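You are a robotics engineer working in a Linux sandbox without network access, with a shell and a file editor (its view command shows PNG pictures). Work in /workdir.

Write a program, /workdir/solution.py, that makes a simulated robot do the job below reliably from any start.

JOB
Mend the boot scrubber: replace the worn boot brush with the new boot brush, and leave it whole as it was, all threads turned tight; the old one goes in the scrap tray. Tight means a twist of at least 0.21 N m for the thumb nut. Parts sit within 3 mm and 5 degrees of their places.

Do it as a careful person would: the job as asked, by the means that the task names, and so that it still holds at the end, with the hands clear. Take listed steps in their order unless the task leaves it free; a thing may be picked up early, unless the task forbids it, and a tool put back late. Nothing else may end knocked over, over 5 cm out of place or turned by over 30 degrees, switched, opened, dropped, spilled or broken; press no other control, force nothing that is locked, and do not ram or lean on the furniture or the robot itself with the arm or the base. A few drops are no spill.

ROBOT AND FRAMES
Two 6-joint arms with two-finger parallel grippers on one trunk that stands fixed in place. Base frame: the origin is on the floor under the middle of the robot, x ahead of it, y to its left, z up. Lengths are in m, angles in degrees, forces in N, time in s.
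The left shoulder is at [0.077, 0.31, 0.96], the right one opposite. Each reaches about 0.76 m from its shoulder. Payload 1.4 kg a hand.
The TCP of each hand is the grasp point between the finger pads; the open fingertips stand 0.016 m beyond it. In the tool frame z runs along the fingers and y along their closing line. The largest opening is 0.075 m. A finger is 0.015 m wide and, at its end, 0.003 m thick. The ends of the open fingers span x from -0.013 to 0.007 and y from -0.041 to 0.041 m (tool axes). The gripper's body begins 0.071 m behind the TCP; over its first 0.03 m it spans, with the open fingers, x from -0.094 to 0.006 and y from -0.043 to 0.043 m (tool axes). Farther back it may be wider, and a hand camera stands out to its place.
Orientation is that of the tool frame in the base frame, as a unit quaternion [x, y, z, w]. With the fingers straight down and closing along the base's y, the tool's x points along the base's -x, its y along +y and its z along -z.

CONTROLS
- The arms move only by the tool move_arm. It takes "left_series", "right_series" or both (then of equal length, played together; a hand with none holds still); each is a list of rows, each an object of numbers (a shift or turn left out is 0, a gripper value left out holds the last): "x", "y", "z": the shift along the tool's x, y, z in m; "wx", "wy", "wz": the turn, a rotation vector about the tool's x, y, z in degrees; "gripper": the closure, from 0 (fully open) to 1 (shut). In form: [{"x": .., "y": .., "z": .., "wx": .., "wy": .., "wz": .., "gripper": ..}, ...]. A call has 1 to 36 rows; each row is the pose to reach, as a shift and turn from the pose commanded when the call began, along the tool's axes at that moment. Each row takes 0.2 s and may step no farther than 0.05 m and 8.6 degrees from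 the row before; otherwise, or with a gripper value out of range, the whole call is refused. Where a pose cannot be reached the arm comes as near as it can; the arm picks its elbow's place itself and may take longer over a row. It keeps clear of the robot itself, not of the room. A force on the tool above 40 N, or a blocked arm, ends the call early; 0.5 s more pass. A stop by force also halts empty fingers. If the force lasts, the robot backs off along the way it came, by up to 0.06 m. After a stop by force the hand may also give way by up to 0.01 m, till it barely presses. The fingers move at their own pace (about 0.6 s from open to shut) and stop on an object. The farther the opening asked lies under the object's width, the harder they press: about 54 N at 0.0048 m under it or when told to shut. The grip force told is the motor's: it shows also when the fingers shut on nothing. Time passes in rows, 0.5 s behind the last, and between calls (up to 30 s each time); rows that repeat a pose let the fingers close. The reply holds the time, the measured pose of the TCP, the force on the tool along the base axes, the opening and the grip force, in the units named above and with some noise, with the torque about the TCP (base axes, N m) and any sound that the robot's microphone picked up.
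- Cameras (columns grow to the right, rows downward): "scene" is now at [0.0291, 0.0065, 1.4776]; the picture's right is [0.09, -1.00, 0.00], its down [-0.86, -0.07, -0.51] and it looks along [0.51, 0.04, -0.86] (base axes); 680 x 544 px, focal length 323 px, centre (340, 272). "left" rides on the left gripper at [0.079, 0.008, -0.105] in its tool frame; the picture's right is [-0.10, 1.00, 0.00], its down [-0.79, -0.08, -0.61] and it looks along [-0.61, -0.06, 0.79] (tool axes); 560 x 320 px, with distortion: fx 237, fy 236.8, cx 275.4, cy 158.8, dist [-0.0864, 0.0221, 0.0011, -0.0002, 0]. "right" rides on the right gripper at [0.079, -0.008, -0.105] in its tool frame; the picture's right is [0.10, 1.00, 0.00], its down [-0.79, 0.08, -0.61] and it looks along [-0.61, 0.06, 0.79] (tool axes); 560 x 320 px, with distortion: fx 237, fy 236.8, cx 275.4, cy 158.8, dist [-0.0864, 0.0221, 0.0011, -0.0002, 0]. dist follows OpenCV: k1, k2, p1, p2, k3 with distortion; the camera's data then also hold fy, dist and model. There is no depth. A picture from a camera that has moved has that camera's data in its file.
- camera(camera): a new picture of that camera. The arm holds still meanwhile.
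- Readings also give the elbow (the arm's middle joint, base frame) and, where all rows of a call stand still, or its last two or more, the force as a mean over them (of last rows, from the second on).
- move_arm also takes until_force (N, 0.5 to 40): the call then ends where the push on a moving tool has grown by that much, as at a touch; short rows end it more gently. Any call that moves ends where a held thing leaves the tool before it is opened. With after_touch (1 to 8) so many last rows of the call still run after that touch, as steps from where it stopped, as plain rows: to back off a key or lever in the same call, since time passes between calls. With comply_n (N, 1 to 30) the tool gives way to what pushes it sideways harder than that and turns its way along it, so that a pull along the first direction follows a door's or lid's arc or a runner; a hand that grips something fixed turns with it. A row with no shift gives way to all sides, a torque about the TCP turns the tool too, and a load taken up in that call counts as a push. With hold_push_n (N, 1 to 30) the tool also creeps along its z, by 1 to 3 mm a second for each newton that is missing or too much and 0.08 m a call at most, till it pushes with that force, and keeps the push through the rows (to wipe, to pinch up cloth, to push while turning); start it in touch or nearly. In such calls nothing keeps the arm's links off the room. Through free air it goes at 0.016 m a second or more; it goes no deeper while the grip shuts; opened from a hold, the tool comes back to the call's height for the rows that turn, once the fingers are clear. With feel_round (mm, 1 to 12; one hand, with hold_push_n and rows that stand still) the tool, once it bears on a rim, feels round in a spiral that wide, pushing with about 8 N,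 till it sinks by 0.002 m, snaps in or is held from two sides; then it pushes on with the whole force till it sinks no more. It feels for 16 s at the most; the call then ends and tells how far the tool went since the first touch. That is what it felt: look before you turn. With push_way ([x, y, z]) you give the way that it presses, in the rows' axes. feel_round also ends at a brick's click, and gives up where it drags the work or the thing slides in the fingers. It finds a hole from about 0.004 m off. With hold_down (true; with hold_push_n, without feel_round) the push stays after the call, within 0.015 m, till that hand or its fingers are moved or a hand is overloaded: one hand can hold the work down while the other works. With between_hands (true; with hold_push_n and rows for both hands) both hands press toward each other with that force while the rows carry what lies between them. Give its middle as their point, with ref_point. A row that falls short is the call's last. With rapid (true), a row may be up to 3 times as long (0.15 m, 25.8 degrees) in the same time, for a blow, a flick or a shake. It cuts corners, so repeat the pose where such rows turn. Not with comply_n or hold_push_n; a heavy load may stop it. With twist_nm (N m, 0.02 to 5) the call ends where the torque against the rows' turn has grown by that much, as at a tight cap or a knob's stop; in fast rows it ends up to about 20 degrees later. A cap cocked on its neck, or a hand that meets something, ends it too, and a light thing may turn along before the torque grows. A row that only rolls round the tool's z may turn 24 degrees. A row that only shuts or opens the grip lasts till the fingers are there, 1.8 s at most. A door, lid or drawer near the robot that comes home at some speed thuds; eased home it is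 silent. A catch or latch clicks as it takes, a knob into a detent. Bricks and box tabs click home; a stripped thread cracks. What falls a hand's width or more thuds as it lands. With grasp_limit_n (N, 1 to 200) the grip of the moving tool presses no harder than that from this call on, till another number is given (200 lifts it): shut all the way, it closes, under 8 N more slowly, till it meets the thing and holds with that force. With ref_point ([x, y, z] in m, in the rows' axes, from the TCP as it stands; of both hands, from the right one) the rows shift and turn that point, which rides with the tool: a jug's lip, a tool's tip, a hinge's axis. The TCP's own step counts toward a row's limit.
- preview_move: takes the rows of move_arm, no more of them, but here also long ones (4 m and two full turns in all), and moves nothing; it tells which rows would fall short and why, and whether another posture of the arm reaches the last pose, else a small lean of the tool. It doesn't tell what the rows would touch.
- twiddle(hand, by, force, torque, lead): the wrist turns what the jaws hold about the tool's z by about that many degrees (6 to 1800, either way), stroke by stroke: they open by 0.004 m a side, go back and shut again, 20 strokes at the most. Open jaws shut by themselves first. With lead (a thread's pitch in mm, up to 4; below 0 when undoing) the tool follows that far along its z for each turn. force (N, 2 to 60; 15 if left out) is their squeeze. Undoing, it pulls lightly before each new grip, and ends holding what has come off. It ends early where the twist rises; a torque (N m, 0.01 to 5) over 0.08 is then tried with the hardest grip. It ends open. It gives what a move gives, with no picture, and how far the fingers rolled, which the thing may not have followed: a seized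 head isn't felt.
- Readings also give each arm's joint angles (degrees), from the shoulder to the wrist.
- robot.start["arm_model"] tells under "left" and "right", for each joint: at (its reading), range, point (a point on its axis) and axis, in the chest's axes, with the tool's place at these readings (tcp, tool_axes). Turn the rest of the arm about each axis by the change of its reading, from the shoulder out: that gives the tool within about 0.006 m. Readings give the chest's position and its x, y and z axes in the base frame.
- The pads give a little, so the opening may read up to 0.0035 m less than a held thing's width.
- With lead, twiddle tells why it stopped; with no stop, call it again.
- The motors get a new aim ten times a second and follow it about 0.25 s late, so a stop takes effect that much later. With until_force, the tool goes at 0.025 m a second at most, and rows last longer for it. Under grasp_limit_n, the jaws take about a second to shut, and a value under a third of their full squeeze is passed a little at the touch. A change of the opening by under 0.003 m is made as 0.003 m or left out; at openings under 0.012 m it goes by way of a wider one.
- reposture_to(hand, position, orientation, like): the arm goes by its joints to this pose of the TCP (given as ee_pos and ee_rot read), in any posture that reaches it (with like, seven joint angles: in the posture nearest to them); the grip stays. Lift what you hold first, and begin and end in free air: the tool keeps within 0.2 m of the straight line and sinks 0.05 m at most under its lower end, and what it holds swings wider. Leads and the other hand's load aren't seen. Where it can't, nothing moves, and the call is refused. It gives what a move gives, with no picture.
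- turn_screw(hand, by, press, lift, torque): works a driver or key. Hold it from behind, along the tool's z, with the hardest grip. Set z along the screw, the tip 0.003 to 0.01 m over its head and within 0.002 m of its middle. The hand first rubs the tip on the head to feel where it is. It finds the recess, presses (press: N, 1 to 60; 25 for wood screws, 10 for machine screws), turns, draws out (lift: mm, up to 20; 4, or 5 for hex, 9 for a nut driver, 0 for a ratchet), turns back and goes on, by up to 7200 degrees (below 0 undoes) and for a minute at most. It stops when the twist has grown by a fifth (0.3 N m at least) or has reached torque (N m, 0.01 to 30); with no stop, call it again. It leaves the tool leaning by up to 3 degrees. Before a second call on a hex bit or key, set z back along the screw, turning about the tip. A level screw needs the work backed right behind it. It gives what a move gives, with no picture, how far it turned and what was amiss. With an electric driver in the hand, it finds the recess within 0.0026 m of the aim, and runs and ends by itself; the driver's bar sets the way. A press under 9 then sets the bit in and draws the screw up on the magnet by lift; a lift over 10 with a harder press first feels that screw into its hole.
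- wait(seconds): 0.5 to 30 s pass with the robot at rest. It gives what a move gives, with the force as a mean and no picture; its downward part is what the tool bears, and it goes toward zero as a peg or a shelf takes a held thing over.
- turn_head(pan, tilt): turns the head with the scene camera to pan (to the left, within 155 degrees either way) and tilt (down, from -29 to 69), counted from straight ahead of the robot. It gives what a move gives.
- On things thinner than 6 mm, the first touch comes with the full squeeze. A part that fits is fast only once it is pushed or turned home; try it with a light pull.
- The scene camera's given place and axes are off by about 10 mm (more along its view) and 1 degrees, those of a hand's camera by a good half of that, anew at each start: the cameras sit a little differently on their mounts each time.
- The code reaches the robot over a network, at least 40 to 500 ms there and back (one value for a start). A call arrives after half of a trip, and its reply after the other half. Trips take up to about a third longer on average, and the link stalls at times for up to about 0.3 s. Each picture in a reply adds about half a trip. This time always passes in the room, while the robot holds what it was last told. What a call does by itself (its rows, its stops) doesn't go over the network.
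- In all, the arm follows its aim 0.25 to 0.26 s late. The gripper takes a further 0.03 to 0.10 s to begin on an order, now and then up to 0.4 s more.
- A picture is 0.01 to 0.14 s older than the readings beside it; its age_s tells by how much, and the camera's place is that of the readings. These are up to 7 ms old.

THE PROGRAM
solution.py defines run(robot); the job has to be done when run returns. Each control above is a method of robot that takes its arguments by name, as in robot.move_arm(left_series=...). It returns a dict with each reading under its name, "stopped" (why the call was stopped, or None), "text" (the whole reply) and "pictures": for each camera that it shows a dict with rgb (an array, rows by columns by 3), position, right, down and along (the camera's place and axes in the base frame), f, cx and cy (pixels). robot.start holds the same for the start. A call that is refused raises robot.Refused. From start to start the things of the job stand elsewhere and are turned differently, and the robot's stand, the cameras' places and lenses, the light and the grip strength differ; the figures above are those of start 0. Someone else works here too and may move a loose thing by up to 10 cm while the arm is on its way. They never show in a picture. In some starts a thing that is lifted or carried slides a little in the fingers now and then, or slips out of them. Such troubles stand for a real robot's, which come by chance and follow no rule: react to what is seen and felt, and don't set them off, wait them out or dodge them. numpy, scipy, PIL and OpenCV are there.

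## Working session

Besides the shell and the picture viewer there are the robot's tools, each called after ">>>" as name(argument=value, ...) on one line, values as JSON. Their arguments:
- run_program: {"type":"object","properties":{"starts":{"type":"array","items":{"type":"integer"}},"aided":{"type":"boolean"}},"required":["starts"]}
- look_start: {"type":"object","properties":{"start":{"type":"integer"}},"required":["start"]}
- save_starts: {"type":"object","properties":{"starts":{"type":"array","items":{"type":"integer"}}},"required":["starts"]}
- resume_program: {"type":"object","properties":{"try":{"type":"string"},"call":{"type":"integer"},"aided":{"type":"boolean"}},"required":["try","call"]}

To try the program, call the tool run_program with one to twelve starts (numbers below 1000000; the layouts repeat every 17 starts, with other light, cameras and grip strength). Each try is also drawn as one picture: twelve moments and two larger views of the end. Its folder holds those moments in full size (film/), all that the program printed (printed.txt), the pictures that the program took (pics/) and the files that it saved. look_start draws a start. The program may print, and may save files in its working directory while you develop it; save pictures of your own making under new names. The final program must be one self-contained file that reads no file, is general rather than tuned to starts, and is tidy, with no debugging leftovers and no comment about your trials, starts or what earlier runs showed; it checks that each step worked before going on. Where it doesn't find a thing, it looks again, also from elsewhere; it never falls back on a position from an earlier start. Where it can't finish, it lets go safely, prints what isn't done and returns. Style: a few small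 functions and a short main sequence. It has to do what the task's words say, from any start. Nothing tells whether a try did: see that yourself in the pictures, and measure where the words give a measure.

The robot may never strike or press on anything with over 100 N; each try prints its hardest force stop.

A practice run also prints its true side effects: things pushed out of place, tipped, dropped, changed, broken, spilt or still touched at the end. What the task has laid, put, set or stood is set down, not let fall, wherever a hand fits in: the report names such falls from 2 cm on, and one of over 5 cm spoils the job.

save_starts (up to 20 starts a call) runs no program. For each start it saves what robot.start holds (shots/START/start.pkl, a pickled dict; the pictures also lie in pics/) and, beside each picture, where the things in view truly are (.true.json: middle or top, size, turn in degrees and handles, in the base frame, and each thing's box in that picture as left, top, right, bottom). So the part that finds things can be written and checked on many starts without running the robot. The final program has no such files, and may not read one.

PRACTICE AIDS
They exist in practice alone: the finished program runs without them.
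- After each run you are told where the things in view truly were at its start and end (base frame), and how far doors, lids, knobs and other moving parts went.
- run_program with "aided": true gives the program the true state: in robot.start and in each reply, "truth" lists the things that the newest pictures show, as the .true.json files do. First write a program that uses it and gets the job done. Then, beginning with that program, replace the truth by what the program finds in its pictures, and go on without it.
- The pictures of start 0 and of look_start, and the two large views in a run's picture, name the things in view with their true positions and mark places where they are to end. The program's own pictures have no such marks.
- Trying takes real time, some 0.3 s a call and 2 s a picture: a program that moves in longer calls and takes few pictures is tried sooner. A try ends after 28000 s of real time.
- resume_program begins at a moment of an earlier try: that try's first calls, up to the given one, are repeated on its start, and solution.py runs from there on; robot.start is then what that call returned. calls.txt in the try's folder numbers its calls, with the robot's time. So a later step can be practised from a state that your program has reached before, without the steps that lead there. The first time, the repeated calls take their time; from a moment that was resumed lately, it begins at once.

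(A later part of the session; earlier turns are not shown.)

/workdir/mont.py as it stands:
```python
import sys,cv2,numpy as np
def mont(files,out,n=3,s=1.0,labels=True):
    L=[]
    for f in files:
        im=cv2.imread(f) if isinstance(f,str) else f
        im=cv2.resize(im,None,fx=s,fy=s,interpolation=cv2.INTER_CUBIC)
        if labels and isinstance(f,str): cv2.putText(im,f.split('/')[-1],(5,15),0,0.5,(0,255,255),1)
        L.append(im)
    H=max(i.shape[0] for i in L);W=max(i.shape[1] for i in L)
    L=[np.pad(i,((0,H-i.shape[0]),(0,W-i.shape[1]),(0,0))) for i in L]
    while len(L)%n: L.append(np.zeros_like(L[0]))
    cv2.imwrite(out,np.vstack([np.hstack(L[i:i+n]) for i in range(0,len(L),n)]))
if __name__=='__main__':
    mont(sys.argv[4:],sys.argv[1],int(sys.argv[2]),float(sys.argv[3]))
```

>>> run_program(starts=[66,67,68,69,70,71,72,73,74,75,76,81], aided=true)

```text
start 66: the program ran to its end; ended at 1094 s after 648 calls; force stops 0; side effects: none; picture: runs/032_start66/film.png
truly, at the start (base frame, m): scrubber base middle [0.532, 0.142, 0.819], turned -104.0 degrees; new boot brush middle [0.519, 0.381, 0.802], turned 168.0 degrees; scraper frame middle [0.532, 0.142, 0.828], turned -104.0 degrees; thumb nut middle [0.563, 0.263, 0.828], turned -104.0 degrees; thumb nut middle [0.502, 0.021, 0.828], turned -104.0 degrees; worn boot brush middle [0.532, 0.142, 0.818], turned -104.0 degrees; scrap top [0.526, -0.2, 0.784], turned -91.0 degrees; scrap tray middle [0.526, -0.2, 0.795], turned -91.0 degrees
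truly, at the end (base frame, m): scrubber base middle [0.532, 0.142, 0.819], turned -104.0 degrees; new boot brush middle [0.532, 0.142, 0.821], turned 76.0 degrees; scraper frame middle [0.533, 0.143, 0.828], turned -104.0 degrees; thumb nut middle [0.563, 0.264, 0.828], turned -61.0 degrees; thumb nut middle [0.502, 0.021, 0.828], turned 144.0 degrees; worn boot brush middle [0.536, -0.202, 0.803], turned 178.0 degrees; scrap top [0.526, -0.2, 0.784], turned -91.0 degrees; scrap tray middle [0.526, -0.2, 0.795], turned -91.0 degrees
truly, parts that move: middle bench drawer slides from 0 (shut) to 330 (open) mm: 0 at the start, 0 to 0 on the way, 0 at the end; left small cupboard door turns from 0 (shut) to 112 (open) degrees: 0 at the start, 0 to 0 on the way, 0 at the end; right bench drawer slides from 0 (shut) to 330 (open) mm: 0 at the start, 0 to 0 on the way, 0 at the end; right small cupboard door turns from 0 (shut) to 112 (open) degrees: 0 at the start, 0 to 0 on the way, 0 at the end; left bench drawer slides from 0 (shut) to 330 (open) mm: 0 at the start, 0 to 0 on the way, 0 at the end

start 67: the program ran to its end; ended at 918 s after 548 calls; force stops 0; side effects: none; picture: runs/032_start67/film.png
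truly, at the start (base frame, m): scrubber base middle [0.39, -0.082, 0.819], turned -104.0 degrees; new boot brush middle [0.395, 0.171, 0.802], turned -162.0 degrees; scraper frame middle [0.39, -0.082, 0.828], turned -104.0 degrees; thumb nut middle [0.42, 0.039, 0.828], turned -104.0 degrees; thumb nut middle [0.361, -0.203, 0.828], turned -104.0 degrees; worn boot brush middle [0.39, -0.082, 0.818], turned -104.0 degrees; scrap top [0.368, -0.345, 0.784], turned -90.0 degrees; scrap tray middle [0.368, -0.345, 0.795], turned -90.0 degrees; right bench drawer middle [0.406, -0.287, 0.662], slid to 0.0 (shut 0.0, open 0.33); olive duster middle [0.606, 0.334, 0.793], its own corners [[0.668, 0.396, 0.781], [0.549, 0.375, 0.782], [0.549, 0.304, 0.782], [0.67, 0.298, 0.782]], 36% lying open; scrubber leaflet middle [0.651, -0.063, 0.913], turned -90.0 degrees; sole brush middle [0.55, -0.48, 0.797], turned -70.0 degrees; school shoe middle [0.621, 0.475, 0.815], turned 4.0 degrees; middle bench drawer middle [0.406, 0.22, 0.662], slid to 0.0 (shut 0.0, open 0.33); school shoe middle [0.619, 0.585, 0.815], turned 4.0 degrees
truly, at the end (base frame, m): scrubber base middle [0.39, -0.082, 0.819], turned -104.0 degrees; new boot brush middle [0.39, -0.083, 0.821], turned 76.0 degrees; scraper frame middle [0.391, -0.082, 0.828], turned -104.0 degrees; thumb nut middle [0.42, 0.039, 0.828], turned 133.0 degrees; thumb nut middle [0.36, -0.203, 0.828], turned 114.0 degrees; worn boot brush middle [0.37, -0.347, 0.803], turned 179.0 degrees; scrap top [0.368, -0.345, 0.784], turned -90.0 degrees; scrap tray middle [0.368, -0.345, 0.795], turned -90.0 degrees; right bench drawer middle [0.406, -0.287, 0.662], slid to 0.0 (shut 0.0, open 0.33); sole brush middle [0.55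, -0.48, 0.797], turned -70.0 degrees; middle bench drawer middle [0.406, 0.22, 0.662], slid to 0.0 (shut 0.0, open 0.33); olive duster middle [0.606, 0.334, 0.793], its own corners [[0.668, 0.396, 0.781], [0.549, 0.375, 0.782], [0.549, 0.304, 0.782], [0.67, 0.298, 0.782]], 36% lying open
truly, parts that move: right bench drawer slides from 0 (shut) to 330 (open) mm: 0 at the start, 0 to 0 on the way, 0 at the end; middle bench drawer slides from 0 (shut) to 330 (open) mm: 0 at the start, 0 to 0 on the way, 0 at the end; right small cupboard door turns from 0 (shut) to 112 (open) degrees: 0 at the start, 0 to 0 on the way, 0 at the end; left bench drawer slides from 0 (shut) to 330 (open) mm: 0 at the start, 0 to 0 on the way, 0 at the end; left small cupboard door turns from 0 (shut) to 112 (open) degrees: 0 at the start, 0 to 0 on the way, 0 at the end
Trying again: the left nut slipped or met something.

start 68: the program ran to its end; ended at 956 s after 596 calls; force stops 0; side effects: none; picture: runs/032_start68/film.png
truly, at the start (base frame, m): scrubber base middle [0.438, -0.03, 0.819], turned -102.0 degrees; new boot brush middle [0.424, 0.309, 0.802], turned -112.0 degrees; scraper frame middle [0.438, -0.03, 0.828], turned -102.0 degrees; thumb nut middle [0.464, 0.092, 0.828], turned -102.0 degrees; thumb nut middle [0.411, -0.152, 0.828], turned -102.0 degrees; worn boot brush middle [0.438, -0.03, 0.818], turned -102.0 degrees; scrap top [0.442, -0.294, 0.784], turned -91.0 degrees; scrap tray middle [0.442, -0.294, 0.795], turned -91.0 degrees; right bench drawer middle [0.456, -0.237, 0.662], slid to 0.0 (shut 0.0, open 0.33); scrubber leaflet middle [0.695, -0.03, 0.913], turned -90.0 degrees; middle bench drawer middle [0.456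, 0.27, 0.662], slid to 0.0 (shut 0.0, open 0.33)
truly, at the end (base frame, m): scrubber base middle [0.438, -0.03, 0.819], turned -102.0 degrees; new boot brush middle [0.438, -0.03, 0.821], turned 78.0 degrees; scraper frame middle [0.438, -0.031, 0.828], turned -102.0 degrees; thumb nut middle [0.464, 0.092, 0.828], turned -173.0 degrees; thumb nut middle [0.411, -0.152, 0.828], turned 141.0 degrees; worn boot brush middle [0.44, -0.296, 0.803], turned 178.0 degrees; scrap top [0.442, -0.294, 0.784], turned -91.0 degrees; scrap tray middle [0.442, -0.294, 0.795], turned -91.0 degrees; sole brush middle [0.6, -0.43, 0.797], turned -70.0 degrees; right bench drawer middle [0.456, -0.237, 0.662], slid to 0.0 (shut 0.0, open 0.33); middle bench drawer middle [0.456, 0.27, 0.662], slid to 0.0 (shut 0.0, open 0.33)
truly, parts that move: right bench drawer slides from 0 (shut) to 330 (open) mm: 0 at the start, 0 to 0 on the way, 0 at the end; middle bench drawer slides from 0 (shut) to 330 (open) mm: 0 at the start, 0 to 0 on the way, 0 at the end; left bench drawer slides from 0 (shut) to 330 (open) mm: 0 at the start, 0 to 0 on the way, 0 at the end; left small cupboard door turns from 0 (shut) to 112 (open) degrees: 0 at the start, 0 to 0 on the way, 0 at the end; right small cupboard door turns from 0 (shut) to 112 (open) degrees: 0 at the start, 0 to 0 on the way, 0 at the end
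Trying again: the new brush slipped or met something.
Trying again: the scraper frame slipped or met something.

start 69: the program ran to its end; ended at 1144 s after 628 calls; force stops 0; side effects: none; picture: runs/032_start69/film.png
truly, at the start (base frame, m): scrubber base middle [0.304, 0.086, 0.819], turned -95.0 degrees; new boot brush middle [0.388, 0.396, 0.802], turned 9.0 degrees; scraper frame middle [0.304, 0.086, 0.828], turned -95.0 degrees; thumb nut middle [0.314, 0.21, 0.828], turned -95.0 degrees; thumb nut middle [0.293, -0.039, 0.828], turned -95.0 degrees; worn boot brush middle [0.304, 0.086, 0.818], turned -95.0 degrees; scrap top [0.353, -0.177, 0.784], turned -87.0 degrees; scrap tray middle [0.353, -0.177, 0.795], turned -87.0 degrees; middle bench drawer middle [0.356, 0.37, 0.662], slid to 0.0 (shut 0.0, open 0.33); olive duster middle [0.556, 0.484, 0.793], its own corners [[0.618, 0.546, 0.781], [0.5, 0.525, 0.782], [0.499, 0.454, 0.782], [0.62, 0.448, 0.782]], 36% lying open; scrubber leaflet middle [0.599, 0.057, 0.913], turned -90.0 degrees; left small cupboard door middle [0.724, 0.209, 1.002], turned to 0.0 degrees (shut 0.0, open 112.0); sole brush middle [0.5, -0.33, 0.797], turned -70.0 degrees; tie of the olive duster middle [0.655, 0.48, 0.782]
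truly, at the end (base frame, m): scrubber base middle [0.303, 0.086, 0.819], turned -95.0 degrees; new boot brush middle [0.303, 0.085, 0.821], turned -95.0 degrees; scraper frame middle [0.303, 0.085, 0.828], turned -95.0 degrees; thumb nut middle [0.313, 0.211, 0.828], turned -166.0 degrees; thumb nut middle [0.293, -0.039, 0.828], turned 166.0 degrees; worn boot brush middle [0.358, -0.18, 0.803], turned -177.0 degrees; scrap top [0.353, -0.177, 0.784], turned -87.0 degrees; scrap tray middle [0.353, -0.177, 0.795], turned -87.0 degrees; sole brush middle [0.5, -0.33, 0.797], turned -70.0 degrees; olive duster middle [0.556, 0.484, 0.793], its own corners [[0.618, 0.546, 0.781], [0.5, 0.525, 0.782], [0.499, 0.454, 0.782], [0.62, 0.448, 0.782]], 36% lying open
truly, parts that move: middle bench drawer slides from 0 (shut) to 330 (open) mm: 0 at the start, 0 to 0 on the way, 0 at the end; left small cupboard door turns from 0 (shut) to 112 (open) degrees: 0 at the start, 0 to 0 on the way, 0 at the end; right small cupboard door turns from 0 (shut) to 112 (open) degrees: 0 at the start, 0 to 0 on the way, 0 at the end; right bench drawer slides from 0 (shut) to 330 (open) mm: 0 at the start, 0 to 0 on the way, 0 at the end
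Trying again: the right nut slipped or met something.

start 70: the program ran to its end; ended at 570 s after 340 calls; force stops 0; side effects: none; picture: runs/032_start70/film.png
truly, at the start (base frame, m): scrubber base middle [0.399, 0.114, 0.819], turned -91.0 degrees; new boot brush middle [0.426, 0.403, 0.802], turned 35.0 degrees; scraper frame middle [0.399, 0.114, 0.828], turned -91.0 degrees; thumb nut middle [0.402, 0.239, 0.828], turned -91.0 degrees; thumb nut middle [0.396, -0.011, 0.828], turned -91.0 degrees; worn boot brush middle [0.399, 0.114, 0.818], turned -91.0 degrees; scrap top [0.37, -0.197, 0.784], turned -84.0 degrees; scrap tray middle [0.37, -0.197, 0.795], turned -84.0 degrees; right bench drawer middle [0.406, -0.137, 0.662], slid to 0.0 (shut 0.0, open 0.33); scrubber leaflet middle [0.645, 0.079, 0.913], turned -88.0 degrees; middle bench drawer middle [0.406, 0.37, 0.662], slid to 0.0 (shut 0.0, open 0.33); sole brush middle [0.55, -0.33, 0.797], turned -70.0 degrees; olive duster middle [0.606, 0.484, 0.793], its own corners [[0.668, 0.546, 0.781], [0.55, 0.525, 0.782], [0.549, 0.454, 0.782], [0.67, 0.448, 0.782]], 36% lying open
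truly, at the end (base frame, m): scrubber base middle [0.399, 0.114, 0.819], turned -91.0 degrees; new boot brush middle [0.399, 0.114, 0.821], turned -91.0 degrees; scraper frame middle [0.434, 0.125, 0.83], turned -88.0 degrees; thumb nut middle [0.334, 0.24, 0.807], turned -109.0 degrees; thumb nut middle [0.329, -0.008, 0.807], turned -153.0 degrees; worn boot brush middle [0.383, -0.2, 0.803], turned -175.0 degrees; scrap top [0.37, -0.197, 0.784], turned -84.0 degrees; scrap tray middle [0.37, -0.197, 0.795], turned -84.0 degrees; sole brush middle [0.55, -0.33, 0.797], turned -70.0 degrees; middle bench drawer middle [0.406, 0.37, 0.662], slid to 0.0 (shut 0.0, open 0.33); right bench drawer middle [0.406, -0.137, 0.662], slid to 0.0 (shut 0.0, open 0.33)
truly, parts that move: right bench drawer slides from 0 (shut) to 330 (open) mm: 0 at the start, 0 to 0 on the way, 0 at the end; middle bench drawer slides from 0 (shut) to 330 (open) mm: 0 at the start, 0 to 0 on the way, 0 at the end; left small cupboard door turns from 0 (shut) to 112 (open) degrees: 0 at the start, 0 to 0 on the way, 0 at the end; right small cupboard door turns from 0 (shut) to 112 (open) degrees: 0 at the start, 0 to 0 on the way, 0 at the end; left bench drawer slides from 0 (shut) to 330 (open) mm: 0 at the start, 0 to 0 on the way, 0 at the end
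Trying again: the scraper frame slipped or met something.
FAILED put the scraper frame back the scraper frame is nowhere to be seen

start 71: the program ran to its end; ended at 840 s after 513 calls; force stops 0; side effects: none; picture: runs/032_start71/film.png
truly, at the start (base frame, m): scrubber base middle [0.452, 0.017, 0.819], turned -87.0 degrees; new boot brush middle [0.511, 0.273, 0.802], turned 10.0 degrees; scraper frame middle [0.452, 0.017, 0.828], turned -87.0 degrees; thumb nut middle [0.444, 0.142, 0.828], turned -87.0 degrees; thumb nut middle [0.459, -0.108, 0.828], turned -87.0 degrees; worn boot brush middle [0.452, 0.017, 0.818], turned -87.0 degrees; scrap top [0.432, -0.292, 0.784], turned -89.0 degrees; scrap tray middle [0.432, -0.292, 0.795], turned -89.0 degrees; right bench drawer middle [0.456, -0.237, 0.662], slid to 0.0 (shut 0.0, open 0.33); scrubber leaflet middle [0.69, -0.092, 0.913], turned -87.0 degrees; middle bench drawer middle [0.456, 0.27, 0.662], slid to 0.0 (shut 0.0, open 0.33)
truly, at the end (base frame, m): scrubber base middle [0.451, 0.017, 0.819], turned -87.0 degrees; new boot brush middle [0.452, 0.016, 0.821], turned -87.0 degrees; scraper frame middle [0.451, 0.016, 0.828], turned -87.0 degrees; thumb nut middle [0.444, 0.142, 0.828], turned -169.0 degrees; thumb nut middle [0.459, -0.108, 0.828], turned 109.0 degrees; worn boot brush middle [0.432, -0.293, 0.803], turned -179.0 degrees; scrap top [0.432, -0.292, 0.784], turned -89.0 degrees; scrap tray middle [0.432, -0.292, 0.795], turned -89.0 degrees; sole brush middle [0.6, -0.43, 0.797], turned -70.0 degrees; right bench drawer middle [0.456, -0.237, 0.662], slid to 0.0 (shut 0.0, open 0.33); middle bench drawer middle [0.456, 0.27, 0.662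], slid to 0.0 (shut 0.0, open 0.33)
truly, parts that move: right bench drawer slides from 0 (shut) to 330 (open) mm: 0 at the start, 0 to 0 on the way, 0 at the end; middle bench drawer slides from 0 (shut) to 330 (open) mm: 0 at the start, 0 to 0 on the way, 0 at the end; left small cupboard door turns from 0 (shut) to 112 (open) degrees: 0 at the start, 0 to 0 on the way, 0 at the end; right small cupboard door turns from 0 (shut) to 112 (open) degrees: 0 at the start, 0 to 0 on the way, 0 at the end; left bench drawer slides from 0 (shut) to 330 (open) mm: 0 at the start, 0 to 0 on the way, 0 at the end

start 72: the program ran to its end; ended at 456 s after 306 calls; force stops 2, the hardest at 40 N; side effects: bs base on the floor; bs worn on the floor; bs frame on the floor; bs nut0 on the floor; bs nut1 on the floor; picture: runs/032_start72/film.png
truly, at the start (base frame, m): scrubber base middle [0.506, 0.064, 0.819], turned -100.0 degrees; new boot brush middle [0.563, 0.328, 0.802], turned -22.0 degrees; scraper frame middle [0.506, 0.064, 0.828], turned -100.0 degrees; thumb nut middle [0.527, 0.187, 0.828], turned -100.0 degrees; thumb nut middle [0.486, -0.06, 0.828], turned -100.0 degrees; worn boot brush middle [0.506, 0.064, 0.818], turned -100.0 degrees; scrap top [0.474, -0.292, 0.784], turned -92.0 degrees; scrap tray middle [0.474, -0.292, 0.795], turned -92.0 degrees; right bench drawer middle [0.506, -0.187, 0.662], slid to 0.0 (shut 0.0, open 0.33)
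truly, at the end (base frame, m): scrubber base middle [0.068, 0.874, 0.039], turned -160.0 degrees; new boot brush middle [0.64, 0.352, 0.802], turned -51.0 degrees; scrap top [0.474, -0.292, 0.784], turned -92.0 degrees; scrap tray middle [0.474, -0.292, 0.795], turned -92.0 degrees; middle bench drawer middle [0.506, 0.32, 0.662], slid to 0.0 (shut 0.0, open 0.33)
truly, parts that move: right bench drawer slides from 0 (shut) to 330 (open) mm: 0 at the start, 0 to 0 on the way, 0 at the end; middle bench drawer slides from 0 (shut) to 330 (open) mm: 0 at the start, 0 to 0 on the way, 0 at the end; left small cupboard door turns from 0 (shut) to 112 (open) degrees: 0 at the start, 0 to 0 on the way, 0 at the end; right small cupboard door turns from 0 (shut) to 112 (open) degrees: 0 at the start, 0 to 0 on the way, 0 at the end; left bench drawer slides from 0 (shut) to 330 (open) mm: 0 at the start, 0 to 0 on the way, 0 at the end
Trying again: the fingers missed the left nut.
Trying again: the left nut slipped or met something.
Trying again: the place of the left nut is not to be seen.
Trying again: the left nut does not lie in its place.
Trying again: the place of the left nut is not to be seen.
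Trying again: the left nut does not lie in its place.
Trying again: the place of the left nut is not to be seen.
Trying again: the left nut slipped or met something.
FAILED take off the left nut the scrubber is nowhere to be seen

start 73: the program ran to its end; ended at 963 s after 550 calls; force stops 0; side effects: none; picture: runs/032_start73/film.png
truly, at the start (base frame, m): scrubber base middle [0.428, 0.099, 0.819], turned -100.0 degrees; new boot brush middle [0.454, 0.406, 0.802], turned 123.0 degrees; scraper frame middle [0.428, 0.099, 0.828], turned -100.0 degrees; thumb nut middle [0.449, 0.222, 0.828], turned -100.0 degrees; thumb nut middle [0.407, -0.024, 0.828], turned -100.0 degrees; worn boot brush middle [0.428, 0.099, 0.818], turned -100.0 degrees; scrap top [0.457, -0.183, 0.784], turned -89.0 degrees; scrap tray middle [0.457, -0.183, 0.795], turned -89.0 degrees; right bench drawer middle [0.456, -0.137, 0.662], slid to 0.0 (shut 0.0, open 0.33); scrubber leaflet middle [0.684, 0.122, 0.913], turned -92.0 degrees; middle bench drawer middle [0.456, 0.37, 0.662], slid to 0.0 (shut 0.0, open 0.33)
truly, at the end (base frame, m): scrubber base middle [0.428, 0.099, 0.819], turned -100.0 degrees; new boot brush middle [0.428, 0.098, 0.821], turned 80.0 degrees; scraper frame middle [0.428, 0.098, 0.828], turned -100.0 degrees; thumb nut middle [0.449, 0.222, 0.828], turned 161.0 degrees; thumb nut middle [0.406, -0.024, 0.828], turned -84.0 degrees; worn boot brush middle [0.466, -0.184, 0.803], turned -179.0 degrees; scrap top [0.457, -0.183, 0.784], turned -89.0 degrees; scrap tray middle [0.457, -0.183, 0.795], turned -89.0 degrees; sole brush middle [0.6, -0.33, 0.797], turned -70.0 degrees; middle bench drawer middle [0.456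, 0.37, 0.662], slid to 0.0 (shut 0.0, open 0.33)
truly, parts that move: right bench drawer slides from 0 (shut) to 330 (open) mm: 0 at the start, 0 to 0 on the way, 0 at the end; middle bench drawer slides from 0 (shut) to 330 (open) mm: 0 at the start, 0 to 0 on the way, 0 at the end; left small cupboard door turns from 0 (shut) to 112 (open) degrees: 0 at the start, 0 to 0 on the way, 0 at the end; right small cupboard door turns from 0 (shut) to 112 (open) degrees: 0 at the start, 0 to 0 on the way, 0 at the end

start 74: the program ran to its end; ended at 931 s after 500 calls; force stops 0; side effects: none; picture: runs/032_start74/film.png
truly, at the start (base frame, m): scrubber base middle [0.396, 0.043, 0.819], turned -97.0 degrees; new boot brush middle [0.345, 0.278, 0.802], turned -168.0 degrees; scraper frame middle [0.396, 0.043, 0.828], turned -97.0 degrees; thumb nut middle [0.411, 0.167, 0.828], turned -97.0 degrees; thumb nut middle [0.381, -0.081, 0.828], turned -97.0 degrees; worn boot brush middle [0.396, 0.043, 0.818], turned -97.0 degrees; scrap top [0.387, -0.246, 0.784], turned -89.0 degrees; scrap tray middle [0.387, -0.246, 0.795], turned -89.0 degrees; right bench drawer middle [0.406, -0.187, 0.662], slid to 0.0 (shut 0.0, open 0.33); scrubber leaflet middle [0.649, -0.012, 0.913], turned -89.0 degrees; middle bench drawer middle [0.406, 0.32, 0.662], slid to 0.0 (shut 0.0, open 0.33)
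truly, at the end (base frame, m): scrubber base middle [0.396, 0.043, 0.819], turned -97.0 degrees; new boot brush middle [0.396, 0.043, 0.821], turned 83.0 degrees; scraper frame middle [0.396, 0.043, 0.828], turned -97.0 degrees; thumb nut middle [0.411, 0.167, 0.828], turned -164.0 degrees; thumb nut middle [0.381, -0.081, 0.828], turned 122.0 degrees; worn boot brush middle [0.398, -0.248, 0.803], turned -180.0 degrees; scrap top [0.387, -0.246, 0.784], turned -89.0 degrees; scrap tray middle [0.387, -0.246, 0.795], turned -89.0 degrees; sole brush middle [0.55, -0.38, 0.797], turned -70.0 degrees; middle bench drawer middle [0.406, 0.32, 0.662], slid to 0.0 (shut 0.0, open 0.33); right bench drawer middle [0.406, -0.187, 0.662], slid to 0.0 (shut 0.0, open 0.33); olive duster middle [0.606, 0.434, 0.793], its own corners [[0.668, 0.496, 0.781], [0.55, 0.475, 0.782], [0.549, 0.404, 0.782], [0.67, 0.398, 0.782]], 36% lying open
truly, parts that move: right bench drawer slides from 0 (shut) to 330 (open) mm: 0 at the start, 0 to 0 on the way, 0 at the end; middle bench drawer slides from 0 (shut) to 330 (open) mm: 0 at the start, 0 to 0 on the way, 0 at the end; left small cupboard door turns from 0 (shut) to 112 (open) degrees: 0 at the start, 0 to 0 on the way, 0 at the end; right small cupboard door turns from 0 (shut) to 112 (open) degrees: 0 at the start, 0 to 0 on the way, 0 at the end; left bench drawer slides from 0 (shut) to 330 (open) mm: 0 at the start, 0 to 0 on the way, 0 at the end

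start 75: the program ran to its end; ended at 678 s after 400 calls; force stops 0; side effects: none; picture: runs/032_start75/film.png
truly, at the start (base frame, m): scrubber base middle [0.452, 0.057, 0.819], turned -84.0 degrees; new boot brush middle [0.506, 0.345, 0.802], turned 76.0 degrees; scraper frame middle [0.452, 0.057, 0.828], turned -84.0 degrees; thumb nut middle [0.438, 0.181, 0.828], turned -84.0 degrees; thumb nut middle [0.465, -0.068, 0.828], turned -84.0 degrees; worn boot brush middle [0.452, 0.057, 0.818], turned -84.0 degrees; scrap top [0.415, -0.213, 0.784], turned -88.0 degrees; scrap tray middle [0.415, -0.213, 0.795], turned -88.0 degrees; right bench drawer middle [0.456, -0.137, 0.662], slid to 0.0 (shut 0.0, open 0.33); middle bench drawer middle [0.456, 0.37, 0.662], slid to 0.0 (shut 0.0, open 0.33); scrubber leaflet middle [0.685, -0.027, 0.913], turned -90.0 degrees
truly, at the end (base frame, m): scrubber base middle [0.452, 0.057, 0.819], turned -84.0 degrees; new boot brush middle [0.451, 0.056, 0.821], turned -84.0 degrees; scraper frame middle [0.444, 0.142, 0.833], turned -89.0 degrees; thumb nut middle [0.372, 0.172, 0.807], turned -100.0 degrees; thumb nut middle [0.397, -0.073, 0.807], turned 45.0 degrees; worn boot brush middle [0.429, -0.214, 0.803], turned -179.0 degrees; scrap top [0.415, -0.213, 0.784], turned -88.0 degrees; scrap tray middle [0.415, -0.213, 0.795], turned -88.0 degrees; middle bench drawer middle [0.456, 0.37, 0.662], slid to 0.0 (shut 0.0, open 0.33); sole brush middle [0.6, -0.33, 0.797], turned -70.0 degrees
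truly, parts that move: right bench drawer slides from 0 (shut) to 330 (open) mm: 0 at the start, 0 to 0 on the way, 0 at the end; middle bench drawer slides from 0 (shut) to 330 (open) mm: 0 at the start, 0 to 0 on the way, 0 at the end; left small cupboard door turns from 0 (shut) to 112 (open) degrees: 0 at the start, 0 to 0 on the way, 0 at the end; right small cupboard door turns from 0 (shut) to 112 (open) degrees: 0 at the start, 0 to 0 on the way, 0 at the end
Trying again: the right nut slipped or met something.
Trying again: the scraper frame slipped or met something.
FAILED put the scraper frame back the scraper frame is nowhere to be seen

start 76: the program ran to its end; ended at 1366 s after 806 calls; force stops 0; side effects: none; picture: runs/032_start76/film.png
truly, at the start (base frame, m): scrubber base middle [0.513, 0.036, 0.819], turned -96.0 degrees; new boot brush middle [0.467, 0.331, 0.802], turned -40.0 degrees; scraper frame middle [0.513, 0.036, 0.828], turned -96.0 degrees; thumb nut middle [0.527, 0.16, 0.828], turned -96.0 degrees; thumb nut middle [0.499, -0.088, 0.828], turned -96.0 degrees; worn boot brush middle [0.513, 0.036, 0.818], turned -96.0 degrees; scrap top [0.475, -0.252, 0.784], turned -88.0 degrees; scrap tray middle [0.475, -0.252, 0.795], turned -88.0 degrees; middle bench drawer middle [0.506, 0.32, 0.662], slid to 0.0 (shut 0.0, open 0.33); right bench drawer middle [0.506, -0.187, 0.662], slid to 0.0 (shut 0.0, open 0.33)
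truly, at the end (base frame, m): scrubber base middle [0.513, 0.036, 0.819], turned -96.0 degrees; new boot brush middle [0.513, 0.036, 0.821], turned -97.0 degrees; scraper frame middle [0.513, 0.037, 0.828], turned -97.0 degrees; thumb nut middle [0.527, 0.16, 0.828], turned 166.0 degrees; thumb nut middle [0.499, -0.088, 0.828], turned -100.0 degrees; worn boot brush middle [0.483, -0.254, 0.803], turned -179.0 degrees; scrap top [0.475, -0.252, 0.784], turned -88.0 degrees; scrap tray middle [0.475, -0.252, 0.795], turned -88.0 degrees; middle bench drawer middle [0.506, 0.32, 0.662], slid to 0.0 (shut 0.0, open 0.33)
truly, parts that move: middle bench drawer slides from 0 (shut) to 330 (open) mm: 0 at the start, 0 to 0 on the way, 0 at the end; right bench drawer slides from 0 (shut) to 330 (open) mm: 0 at the start, 0 to 0 on the way, 0 at the end; left small cupboard door turns from 0 (shut) to 112 (open) degrees: 0 at the start, 0 to 0 on the way, 0 at the end; right small cupboard door turns from 0 (shut) to 112 (open) degrees: 0 at the start, 0 to 0 on the way, 0 at the end; left bench drawer slides from 0 (shut) to 330 (open) mm: 0 at the start, 0 to 0 on the way, 0 at the end
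Trying again: the scraper frame slipped or met something.
Trying again: the scraper frame is not where it was.
Trying again: the new brush has moved.
Trying again: the scraper frame slipped or met something.
Trying again: the scraper frame does not go into its place.

start 81: the program ran to its end; ended at 1215 s after 628 calls; force stops 0; side effects: none; picture: runs/032_start81/film.png
truly, at the start (base frame, m): scrubber base middle [0.511, 0.021, 0.819], turned -82.0 degrees; new boot brush middle [0.498, 0.281, 0.802], turned -161.0 degrees; scraper frame middle [0.511, 0.021, 0.828], turned -82.0 degrees; thumb nut middle [0.493, 0.145, 0.828], turned -82.0 degrees; thumb nut middle [0.529, -0.103, 0.828], turned -82.0 degrees; worn boot brush middle [0.511, 0.021, 0.818], turned -82.0 degrees; scrap top [0.462, -0.251, 0.784], turned -90.0 degrees; scrap tray middle [0.462, -0.251, 0.795], turned -90.0 degrees; middle bench drawer middle [0.506, 0.32, 0.662], slid to 0.0 (shut 0.0, open 0.33); right bench drawer middle [0.506, -0.187, 0.662], slid to 0.0 (shut 0.0, open 0.33)
truly, at the end (base frame, m): scrubber base middle [0.511, 0.021, 0.819], turned -82.0 degrees; new boot brush middle [0.511, 0.021, 0.821], turned 98.0 degrees; scraper frame middle [0.511, 0.021, 0.828], turned -82.0 degrees; thumb nut middle [0.493, 0.145, 0.828], turned -171.0 degrees; thumb nut middle [0.529, -0.103, 0.828], turned -70.0 degrees; worn boot brush middle [0.471, -0.251, 0.803], turned -180.0 degrees; scrap top [0.462, -0.251, 0.784], turned -90.0 degrees; scrap tray middle [0.462, -0.251, 0.795], turned -90.0 degrees; middle bench drawer middle [0.506, 0.32, 0.662], slid to 0.0 (shut 0.0, open 0.33)
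truly, parts that move: middle bench drawer slides from 0 (shut) to 330 (open) mm: 0 at the start, 0 to 0 on the way, 0 at the end; right bench drawer slides from 0 (shut) to 330 (open) mm: 0 at the start, 0 to 0 on the way, 0 at the end; left small cupboard door turns from 0 (shut) to 112 (open) degrees: 0 at the start, 0 to 0 on the way, 0 at the end; right small cupboard door turns from 0 (shut) to 112 (open) degrees: 0 at the start, 0 to 0 on the way, 0 at the end; left bench drawer slides from 0 (shut) to 330 (open) mm: 0 at the start, 0 to 0 on the way, 0 at the end
```

```bash
cd /workdir; grep -n "=====\|MISHAP\|pull\|strokes\|plan\|stopped\|force" runs/032_start72/dbg.txt | cut -c1-200 | head -40
```

```text
1:===== 0 find the parts
132:===== 1 take off the left nut
133:strokes left 10 -100.0 100.0
178:pull 1.4375896216158868
185:pull 2.214693167487347
192:pull 5.23490504240387
197:  t202.6 l n 12 [546.61 169.2  849.56] F [-2.1 -0.3 -1.4] Tz 0.03 w 0.0 g 44.2 {'rapid': True} stopped in row 6 (left hand): the held thing left the tool; the commanded pose is now the measured on
199:pull 11.653019946822107
200:MISHAP the fingers missed the left nut
210:plan left nut left 0 0 100.63763200480707 14.421462230886334
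222:  t227.6 l n 19 [501.49 192.56 877.27] F [2.5 0.7 1.7] Tz 0.06 w 0.0 g 44.2  stopped in row 8 (left hand): the held thing left the tool; the commanded pose is now the measured one
223:MISHAP the left nut slipped or met something
324:plan left nut left 5 0 -45.98179469596897 -5.309052948326723
350:MISHAP the place of the left nut is not to be seen
361:  t282.8 l n 6 [372.62 377.88 847.9 ] F [-2.1 -0.4  2.3] Tz -0.03 w 29.6 g 57.9  stops so far: 1, the hardest at 40 N stopped in row 4 (left hand): the force on the tool passed its limit at 40 N (
377:MISHAP the left nut does not lie in its place
481:plan left nut left 15 0 6.500192788067466 5.80777597559748
503:MISHAP the place of the left nut is not to be seen
516:  t351.0 l n 6 [392.74 523.64 843.26] F [-2.6 -0.3  5.8] Tz -0.02 w 29.6 g 58.7  stops so far: 2, the hardest at 40 N stopped in row 4 (left hand): the force on the tool passed its limit at 40 N (
530:MISHAP the left nut does not lie in its place
629:plan left nut left 25 0 6.008070711626345 -7.805202507680548
648:MISHAP the place of the left nut is not to be seen
655:  t412.9 l n 6 [423.95 677.54 870.33] F [ 0.  -0.4 -0.4] Tz 0.0 w 0.0 g 43.7  heard: thud, thud stops so far: 2, the hardest at 40 N stopped in row 3 (left hand): the held thing left the tool; the
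661:MISHAP the left nut slipped or met something
```

```bash
cd /workdir && sed -n '133,224p' runs/032_start72/dbg.txt | cut -c1-230 | sed -n '1,12p;40,100p'; grep -n "^lies" -A1 runs/032_start72/dbg.txt | cut -c1-200 | head; sed -n '324,350p' runs/032_start72/dbg.txt | cut -c1-200
```

```text
strokes left 10 -100.0 100.0
  t83.6 r n 2 [ 257.88 -320.53 1027.51] F [ 0.8 -0.5  0.9] Tz 0.07 w 75.0 g 0.1 {'rapid': True}
  t84.6 l n 1 [ 256.25  601.29 1025.74] F [-1.7 -2.6 -2.1] Tz 0.04 w 49.0 g 0.0 
  t88.8 l n 18 [532.07 190.15 905.4 ] F [-7.2  1.9  0.1] Tz 0.07 w 49.0 g 0.1 {'rapid': True}
look scrubber 0.89 [ 0.01 -0.61 -0.41  0.29 -0.14  0.09] fit (76, 321)
  t90.3 l n 3 [531.74 185.79 868.61] F [-4.9  3.  -0.6] Tz 0.03 w 49.0 g 0.1 
look scrubber 0.85 [ 3.02 -1.11  0.7  -0.02 -0.05 -0.25] fit (77, 302)
  t91.7 l n 2 [533.41 183.6  856.89] F [ 3.5 -0.5  0.8] Tz -0.01 w 49.0 g 0.1 
  t93.5 l n 6 [530.25 184.7  836.95] F [ 4.6 -1.1  4.5] Tz -0.01 w 49.0 g 0.0 
  t94.5 l n 1 [530.67 184.7  836.98] F [-1.7  0.4  2.2] Tz -0.07 w 31.3 g 57.8 
  t97.7 l n 12 [529.   181.43 837.59] F [-12.1   2.2  -2.6] Tz -0.08 w 31.3 g 58.1 {'rapid': True}
  t99.1 l n 1 [529.51 181.82 837.88] F [ 3.6 -0.7  0.5] Tz -0.06 w 49.3 g 0.0 
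  t162.3 l n 12 [528.71 181.54 842.99] F [-8.6  3.1 -2. ] Tz -0.05 w 31.6 g 57.5 {'rapid': True}
  t163.2 l n 1 [530.21 181.23 845.89] F [-3.4  1.4  0.1] Tz -0.05 w 48.6 g 0.1 
  t166.6 l n 13 [530.48 185.9  844.1 ] F [-9.4  3.2 -1.2] Tz 0.04 w 48.6 g 0.0 {'rapid': True}
  t168.1 l n 1 [531.18 185.3  844.43] F [-2.3  0.4  0.3] Tz 0.01 w 29.6 g 58.4 
  t171.1 l n 12 [528.99 180.63 845.17] F [-7.6  1.6 -1.7] Tz -0.05 w 29.6 g 57.6 {'rapid': True}
  t171.9 l n 1 [528.2  179.82 845.87] F [-11.6   3.3  -7.3] Tz -0.08 w 29.6 g 57.9 
pull 1.4375896216158868
  t172.7 l n 1 [529.49 179.53 845.99] F [ 8.4 -2.  -0.3] Tz -0.01 w 29.6 g 58.8 
  t174.5 l n 1 [529.5  181.22 845.47] F [0.1 0.5 0.4] Tz -0.03 w 48.6 g 0.0 
  t177.7 l n 13 [530.37 184.81 844.06] F [-8.8  1.8 -0.7] Tz 0.02 w 48.6 g 0.0 {'rapid': True}
  t179.2 l n 1 [530.96 184.6  844.76] F [-5.4  2.2  0.4] Tz 0.06 w 31.6 g 57.8 
  t182.2 l n 12 [529.41 181.24 846.08] F [ 1.7 -0.1 -1.8] Tz -0.07 w 31.6 g 58.0 {'rapid': True}
  t183.2 l n 1 [528.61 180.52 846.97] F [ 2.3  1.  -7.1] Tz -0.01 w 31.6 g 57.6 
pull 2.214693167487347
  t184.0 l n 1 [529.31 180.32 846.47] F [ 4.7 -0.5 -0.1] Tz -0.01 w 31.6 g 58.4 
  t185.8 l n 1 [529.62 182.22 845.85] F [-0.3 -0.8 -0.3] Tz 0.02 w 48.6 g 0.1 
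  t189.1 l n 13 [531.69 184.49 846.52] F [ 1.   0.3 -0.5] Tz 0.0 w 48.6 g 0.1 {'rapid': True}
  t190.3 l n 1 [530.98 184.29 846.11] F [-5.3  3.   0.3] Tz 0.01 w 29.6 g 58.1 
  t193.3 l n 12 [528.97 182.73 847.22] F [-7.2  3.1 -1.5] Tz 0.0 w 29.6 g 58.0 {'rapid': True}
  t194.1 l n 1 [528.08 179.71 851.34] F [-8.1  3.6 -2.6] Tz -0.06 w 29.6 g 58.0 
pull 5.23490504240387
  t195.0 l n 1 [528.87 180.13 846.45] F [-3.3  2.4  0.4] Tz 0.04 w 29.6 g 57.5 
  t196.4 l n 1 [529.37 181.13 846.74] F [ 1.2  0.2 -0.3] Tz -0.06 w 48.6 g 0.1 
  t199.8 l n 13 [530.68 186.41 844.94] F [-9.   2.4 -1. ] Tz 0.03 w 48.6 g 0.0 {'rapid': True}
  t200.8 l n 1 [531.07 185.5  845.74] F [-1.3  1.4  0.1] Tz 0.0 w 31.6 g 58.1 
  t202.6 l n 12 [546.61 169.2  849.56] F [-2.1 -0.3 -1.4] Tz 0.03 w 0.0 g 44.2 {'rapid': True} stopped in row 6 (left hand): the held thing left the tool; the commanded pose is now the measured one
  t207.7 l n 22 [542.48 169.97 857.4 ] F [ 8.1 -3.3 -2.9] Tz -0.06 w 0.0 g 44.4 
pull 11.653019946822107
MISHAP the fingers missed the left nut
    truth 108 ('scrubber ', 506, 64, 819, -100.0, 0) ('new boot ', 563, 328, 802, -22.0, 0) ('scraper f', 507, 64, 828, -100.0, 0) ('thumb nut', 527, 187, 836, -64.0, 0) ('thumb nut', 486, -59, 828, -100.0, 0) ('worn boot', 506, 6
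  t208.9 l n 1 [529.4  174.52 859.47] F [ 4.8 -2.   0.6] Tz 0.03 w 74.8 g 0.0 
  t210.2 l n 4 [526.09 174.85 901.94] F [ 4.6 -2.4  0.7] Tz 0.03 w 74.8 g 0.0 
  t212.6 l n 9 [441.99  93.01 966.09] F [ 3.4 -1.6 -0.7] Tz 0.01 w 74.8 g 0.1 {'rapid': True}
look scrubber 0.92 [-0.63  2.83  0.96 -0.16 -0.1  -0.07] fit (78, 439)
look scrubber 0.92 [-3.64  8.82  0.99  0.1  -0.3  -0.07] fit (79, 439)
cand 0 0.45 0.92 [509.99  58.32 780.99]
look scrubber 0.31 [-8.73  2.89  0.29  0.63  0.15  0.26] fit (80, 211)
cand 0 0.24 0.31 [374.12  82.06 780.29]
plan left nut left 0 0 100.63763200480707 14.421462230886334
  t215.1 l n 1 [441.79  92.61 966.7 ] F [ 0.   0.1 -0.4] Tz 0.02 w 48.8 g 0.0 
  t217.5 l n 9 [531.58 172.36 909.49] F [-1.1  0.2 -1. ] Tz -0.02 w 48.8 g 0.1 {'rapid': True}
look scrubber 0.8 [-2.99 -0.83 -0.76  0.48  0.02  0.1 ] fit (81, 228)
  t218.8 l n 2 [529.57 180.6  887.88] F [ 7.3 -0.9  0.2] Tz 0.03 w 48.8 g 0.1 
look scrubber 0.77 [-1.41 -0.64 -0.25 -0.2  -0.03  0.14] fit (82, 257)
  t220.9 l n 6 [531.74 183.43 874.89] F [ 4.5 -1.5  0.6] Tz 0.02 w 48.8 g 0.0 
  t222.1 l n 3 [529.93 183.94 870.77] F [ 4.4 -1.5  0.2] Tz 0.03 w 48.8 g 0.0 
  t223.3 l n 3 [531.68 184.01 859.79] F [ 4.2 -0.4  2.1] Tz -0.08 w 48.8 g 0.1 
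  t224.3 l n 1 [530.1  184.14 856.01] F [-0.7 -0.8  2.2] Tz -0.06 w 31.3 g 58.5 
  t225.1 l n 1 [529.31 184.73 856.89] F [-5.7  0.1 -5.9] Tz 0.0 w 31.3 g 58.2 
look left nut 0.82 [-7.07  0.24 -3.85 -0.01  3.34 -0.  ] fit (83, 40)
  t227.6 l n 19 [501.49 192.56 877.27] F [2.5 0.7 1.7] Tz 0.06 w 0.0 g 44.2  stopped in row 8 (left hand): the held thing left the tool; the commanded pose is now the measured one
MISHAP the left nut slipped or met something
    truth 124 ('scrubber ', 506, 64, 819, -99.0, 0) ('new boot ', 563, 328, 802, -22.0, 0) ('scraper f', 506, 64, 828, -100.0, 0) ('thumb nut', 526, 188, 835, -153.0, 0) ('thumb nut', 486, -59, 828, -99.0, 0) ('worn boot', 506, 64
322:lies [(1.0, 0, 0), (0.68, 180, -1), (0.55, 47, 154), (0.54, 47, 114), (0.54, 47, -140)] [528.22 183.07 827.6 ]
323-    truth [('thumb nut', 526, 188, 835, -153.0, 0), ('thumb nut', 486, -59, 828, -99.0, 0)]
--
479:lies [(0.93, 0, 0), (0.66, 180, 0), (0.64, 47, 175), (0.63, 47, -154), (0.6, 47, 118)] [375.16 377.27 827.63]
480-    truth [('thumb nut', 371, 378, 839, -89.0, 7), ('thumb nut', 414, 131, 838, -80.0, 7)]
--
627:lies [(0.91, 0, 0), (0.68, 47, -178), (0.67, 47, 104), (0.67, 47, -148), (0.67, 47, 129)] [386.48 265.57 820.09]
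628-    truth [('thumb nut', 386, 519, 841, -69.0, 7), ('thumb nut', 382, 269, 833, -91.0, 7)]
plan left nut left 5 0 -45.98179469596897 -5.309052948326723
  t250.9 l n 1 [455.68 203.94 904.95] F [ 4.  -0.3  0.7] Tz 0.02 w 49.2 g 0.0 
  t252.3 l n 4 [521.78 191.99 904.79] F [-10.2   4.   -2.9] Tz 0.01 w 49.2 g 0.0 {'rapid': True}
look left nut 0.91 [-0.01  1.51  0.21 -0.07  0.17  0.33] fit (165, 34)
  t253.5 l n 2 [527.47 188.75 883.83] F [-10.3   3.1  -1.8] Tz 0.0 w 49.2 g 0.1 
look left nut 0.86 [ 1.59  0.42  0.32  0.06  0.07 -0.02] fit (166, 37)
  t255.5 l n 6 [528.52 185.45 860.49] F [-1.   0.   1.4] Tz -0.02 w 49.2 g 0.2 
  t256.7 l n 3 [529.69 184.26 849.33] F [ 3.9 -1.5  1.6] Tz -0.04 w 49.2 g 0.0 
  t258.1 l n 1 [529.19 184.66 847.12] F [-2.   0.5  0. ] Tz -0.05 w 29.6 g 57.8 
  t259.3 l n 3 [528.46 184.76 847.88] F [ 1.1 -0.2 -4.5] Tz 0.01 w 29.6 g 58.0 
look left nut 0.97 [-0.65 -0.16  0.05  0.02  0.28  0.  ] fit (167, 33)
  t262.6 l n 12 [480.87 197.94 848.51] F [ 8.4 -0.9 -9.9] Tz -0.08 w 29.6 g 57.7 
look scrubber 0.23 [-11.24  -3.65  -5.11  -4.78   1.41   9.2 ] fit (168, 384)
look scrubber 0.12 [-6.34 -3.18 -0.63 -1.82  0.91  2.4 ] fit (169, 349)
look scrubber 0.91 [ 2.2   2.69  2.27 -0.49  0.07 -2.6 ] fit (170, 358)
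cand 0 0.37 0.91 [482.26  71.82 782.27]
  t266.0 l n 8 [413.78 197.92 852.67] F [  6.2  -0.5 -15.2] Tz -0.06 w 29.6 g 57.8 
look scrubber 0.12 [ -3.9    7.45 -12.67  -0.41   0.23   1.03] fit (171, 335)
look scrubber 0.08 [-5.56 -3.59 -3.16 -1.77  1.16  2.05] fit (172, 318)
look scrubber 0.85 [ 2.89  1.18  3.1  -0.51  0.86  0.89] fit (173, 358)
cand 0 0.39 0.85 [442.78  76.11 783.1 ]
  t269.2 l n 7 [339.57 187.65 863.49] F [  6.3  -2.2 -16.2] Tz -0.06 w 29.6 g 58.0 
look scrubber 0.09 [-5.14  2.5  -4.37 -0.44  0.33 -2.68] fit (174, 306)
look scrubber 0.1 [-6.98  1.51 -1.57 -0.46  1.26 -2.8 ] fit (175, 313)
look scrubber 0.74 [ 1.24  2.5   7.91 -0.25  3.06 -2.66] fit (176, 328)
cand 0 0.39 0.74 [398.26  79.83 787.91]
MISHAP the place of the left nut is not to be seen
```

```bash
cd /workdir && for s in 70 75; do n=$(grep -n "MISHAP the scraper" runs/032_start$s/dbg.txt | tail -1 | cut -d: -f1); sed -n "$((n-9)),$((n+1))p" runs/032_start$s/dbg.txt | cut -c1-300; tail -n +$n runs/032_start$s/dbg.txt | grep "^cand" | sort -k4 -n -r | head -14 | cut -c1-80; ls runs/032_start$s/pics/*.png | tail -9 | xargs -n1 basename | tr '\n' ' '; done; python mont.py tmp/m.png 2 1 $(ls runs/032_start70/pics/*[lr]*t.png | tail -3) $(ls runs/032_start75/pics/*[lr]*t.png | tail -3)
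```

```text
look scraper frame 0.99 [ 1.95  0.27  0.65  0.14 -0.45 -0.57] fit (114, 274)
  t488.0 l n 6 [301.97 454.66 805.68] F [-2.5 -0.7  1.5] Tz -0.03 w 75.0 g 0.1 
  t489.2 l n 3 [301.5  455.72 805.57] F [-2.6 -1.   0.3] Tz -0.03 w 75.0 g 0.2 
  t490.5 l n 3 [302.54 456.43 805.73] F [-2.1 -1.7 -0.4] Tz 0.05 w 75.0 g 0.1 
  t491.7 l n 3 [302.88 456.26 796.98] F [-1.5 -0.7  8.1] Tz 0.04 w 75.0 g 0.1 
  t493.2 l n 1 [298.74 456.01 796.14] F [-2.1  0.7  7.5] Tz -0.01 w 59.2 g 59.4 
  t496.1 l n 11 [295.8  451.63 878.48] F [-1.2 -1.4 -4.8] Tz 0.04 w 59.2 g 59.0 
look scraper frame 0.83 [-0.48 -0.55  1.19 -0.05  0.79  0.26] fit (115, 275)
  t500.4 l n 13 [410.36 110.07 885.37] F [ 0.   0.2 -0.1] Tz 0.03 w 0.0 g 45.7  stopped in row 13 (left hand): the held thing left the tool; the commanded pose is now the measured one
MISHAP the scraper frame slipped or met something
    truth 310 ('scrubber ', 399, 114, 819, -91.0, 0) ('new boot ', 399, 114, 821, -91.0, 0) ('scraper f', 434, 125, 830, -88.0, 57) ('thumb nut', 334, 240, 807, -109.0, 0) ('thumb nut', 329, -8, 807, -153.0, 0) ('worn boot', 383, -200, 803, -175.0, 0) ('scrap tra', 370, -197, 795, -84.0, 0)
cand 0 0.55 0.88 [404.11  97.46 780.73]
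cand 0 0.3 0.43 [ 830.41 -185.49  780.84]
cand 0 0.3 0.42 [698.03 267.95 780.04]
cand 0.0183 0.3 0.39 [ 810.72 -179.84  798.88]
cand 0.0183 0.3 0.38 [ 800.83 -183.09  799.4 ]
cand 0.0183 0.2 0.38 [477.39  82.62 798.1 ]
cand 0 0.3 0.37 [ 819.61 -189.89  780.81]
cand 0.06 0.28 0.35 [527.98 107.51 839.89]
cand 0.04 0.29 0.35 [318.56 -78.85 818.53]
cand 0.0183 0.28 0.35 [681.18 259.74 798.3 ]
cand 0.0183 0.21 0.35 [569.22  -8.8  799.54]
cand 0.04 0.29 0.34 [546.79 111.97 821.78]
cand 0.0183 0.37 0.32 [212.03 115.65 802.02]
cand 0 0.28 0.32 [ 738.79 -266.97  780.49]
350_left.png 358_left.png 360_left.png 365_scene.png 368_left.png 372_scene.png 375_left.png 379_scene.png 382_scene.png look scraper frame 1.0 [-0.09  0.22 -0.15  0.71  0.    0.02] fit (281, 239)
  t593.6 l n 6 [351.22 461.34 824.89] F [-3.4 -1.3  0.1] Tz -0.02 w 75.0 g 0.1 
look scraper frame 0.95 [ 3.68  0.    0.82 -0.09 -0.5  -0.54] fit (282, 279)
  t595.9 l n 6 [353.51 436.71 806.04] F [-0.2  0.4  1.5] Tz -0.05 w 75.0 g 0.0 
  t597.2 l n 3 [351.25 436.27 797.23] F [-1.9 -0.4  8.1] Tz 0.01 w 75.0 g 0.1 
  t598.7 l n 1 [346.94 436.25 796.69] F [-2.2  0.1  7.4] Tz 0.04 w 59.5 g 51.4 
  t601.6 l n 11 [343.11 432.4  878.9 ] F [-0.3 -1.2 -6.6] Tz 0.01 w 59.5 g 52.0 
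look scraper frame 0.78 [-0.67 -0.33  0.18 -0.08  0.01  0.24] fit (283, 273)
  t605.6 l n 13 [452.5  118.12 891.83] F [0.6 0.4 0.3] Tz -0.01 w 0.0 g 30.4  stopped in row 13 (left hand): the held thing left the tool; the commanded pose is now the measured one
MISHAP the scraper frame slipped or met something
    truth 370 ('scrubber ', 452, 57, 819, -84.0, 0) ('new boot ', 451, 56, 821, -84.0, 0) ('scraper f', 444, 142, 833, -89.0, 17) ('thumb nut', 372, 172, 807, -100.0, 0) ('thumb nut', 397, -73, 807, 45.0, 0) ('worn boot', 429, -214, 803, -179.0, 0) ('scrap tra', 415, -213, 795, -88.0, 0)
cand 0.0183 0.37 0.87 [468.17 150.65 798.41]
cand 0 0.42 0.83 [460.35  74.42 782.03]
cand 0.0183 0.37 0.82 [468.81 153.61 797.66]
cand 0.0183 0.36 0.74 [470.54 156.12 797.56]
cand 0.06 0.35 0.59 [439.9  155.23 839.16]
cand 0.06 0.34 0.56 [440.58 156.83 839.34]
cand 0.06 0.35 0.53 [438.79 154.19 839.28]
cand 0.0183 0.24 0.53 [467.93 147.43 799.72]
cand 0.0183 0.21 0.52 [472.43 130.02 799.61]
cand 0.0183 0.32 0.48 [476.09 148.94 797.62]
cand 0.0183 0.39 0.37 [203.81 323.82 800.54]
cand 0.06 0.22 0.35 [482.41 -53.36 843.68]
cand 0 0.41 0.35 [207.73 327.73 781.15]
cand 0.06 0.3 0.34 [440.88 149.46 840.32]
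414_left.png 422_left.png 424_left.png 428_scene.png 431_left.png 435_scene.png 438_left.png 442_scene.png 445_scene.png 
```

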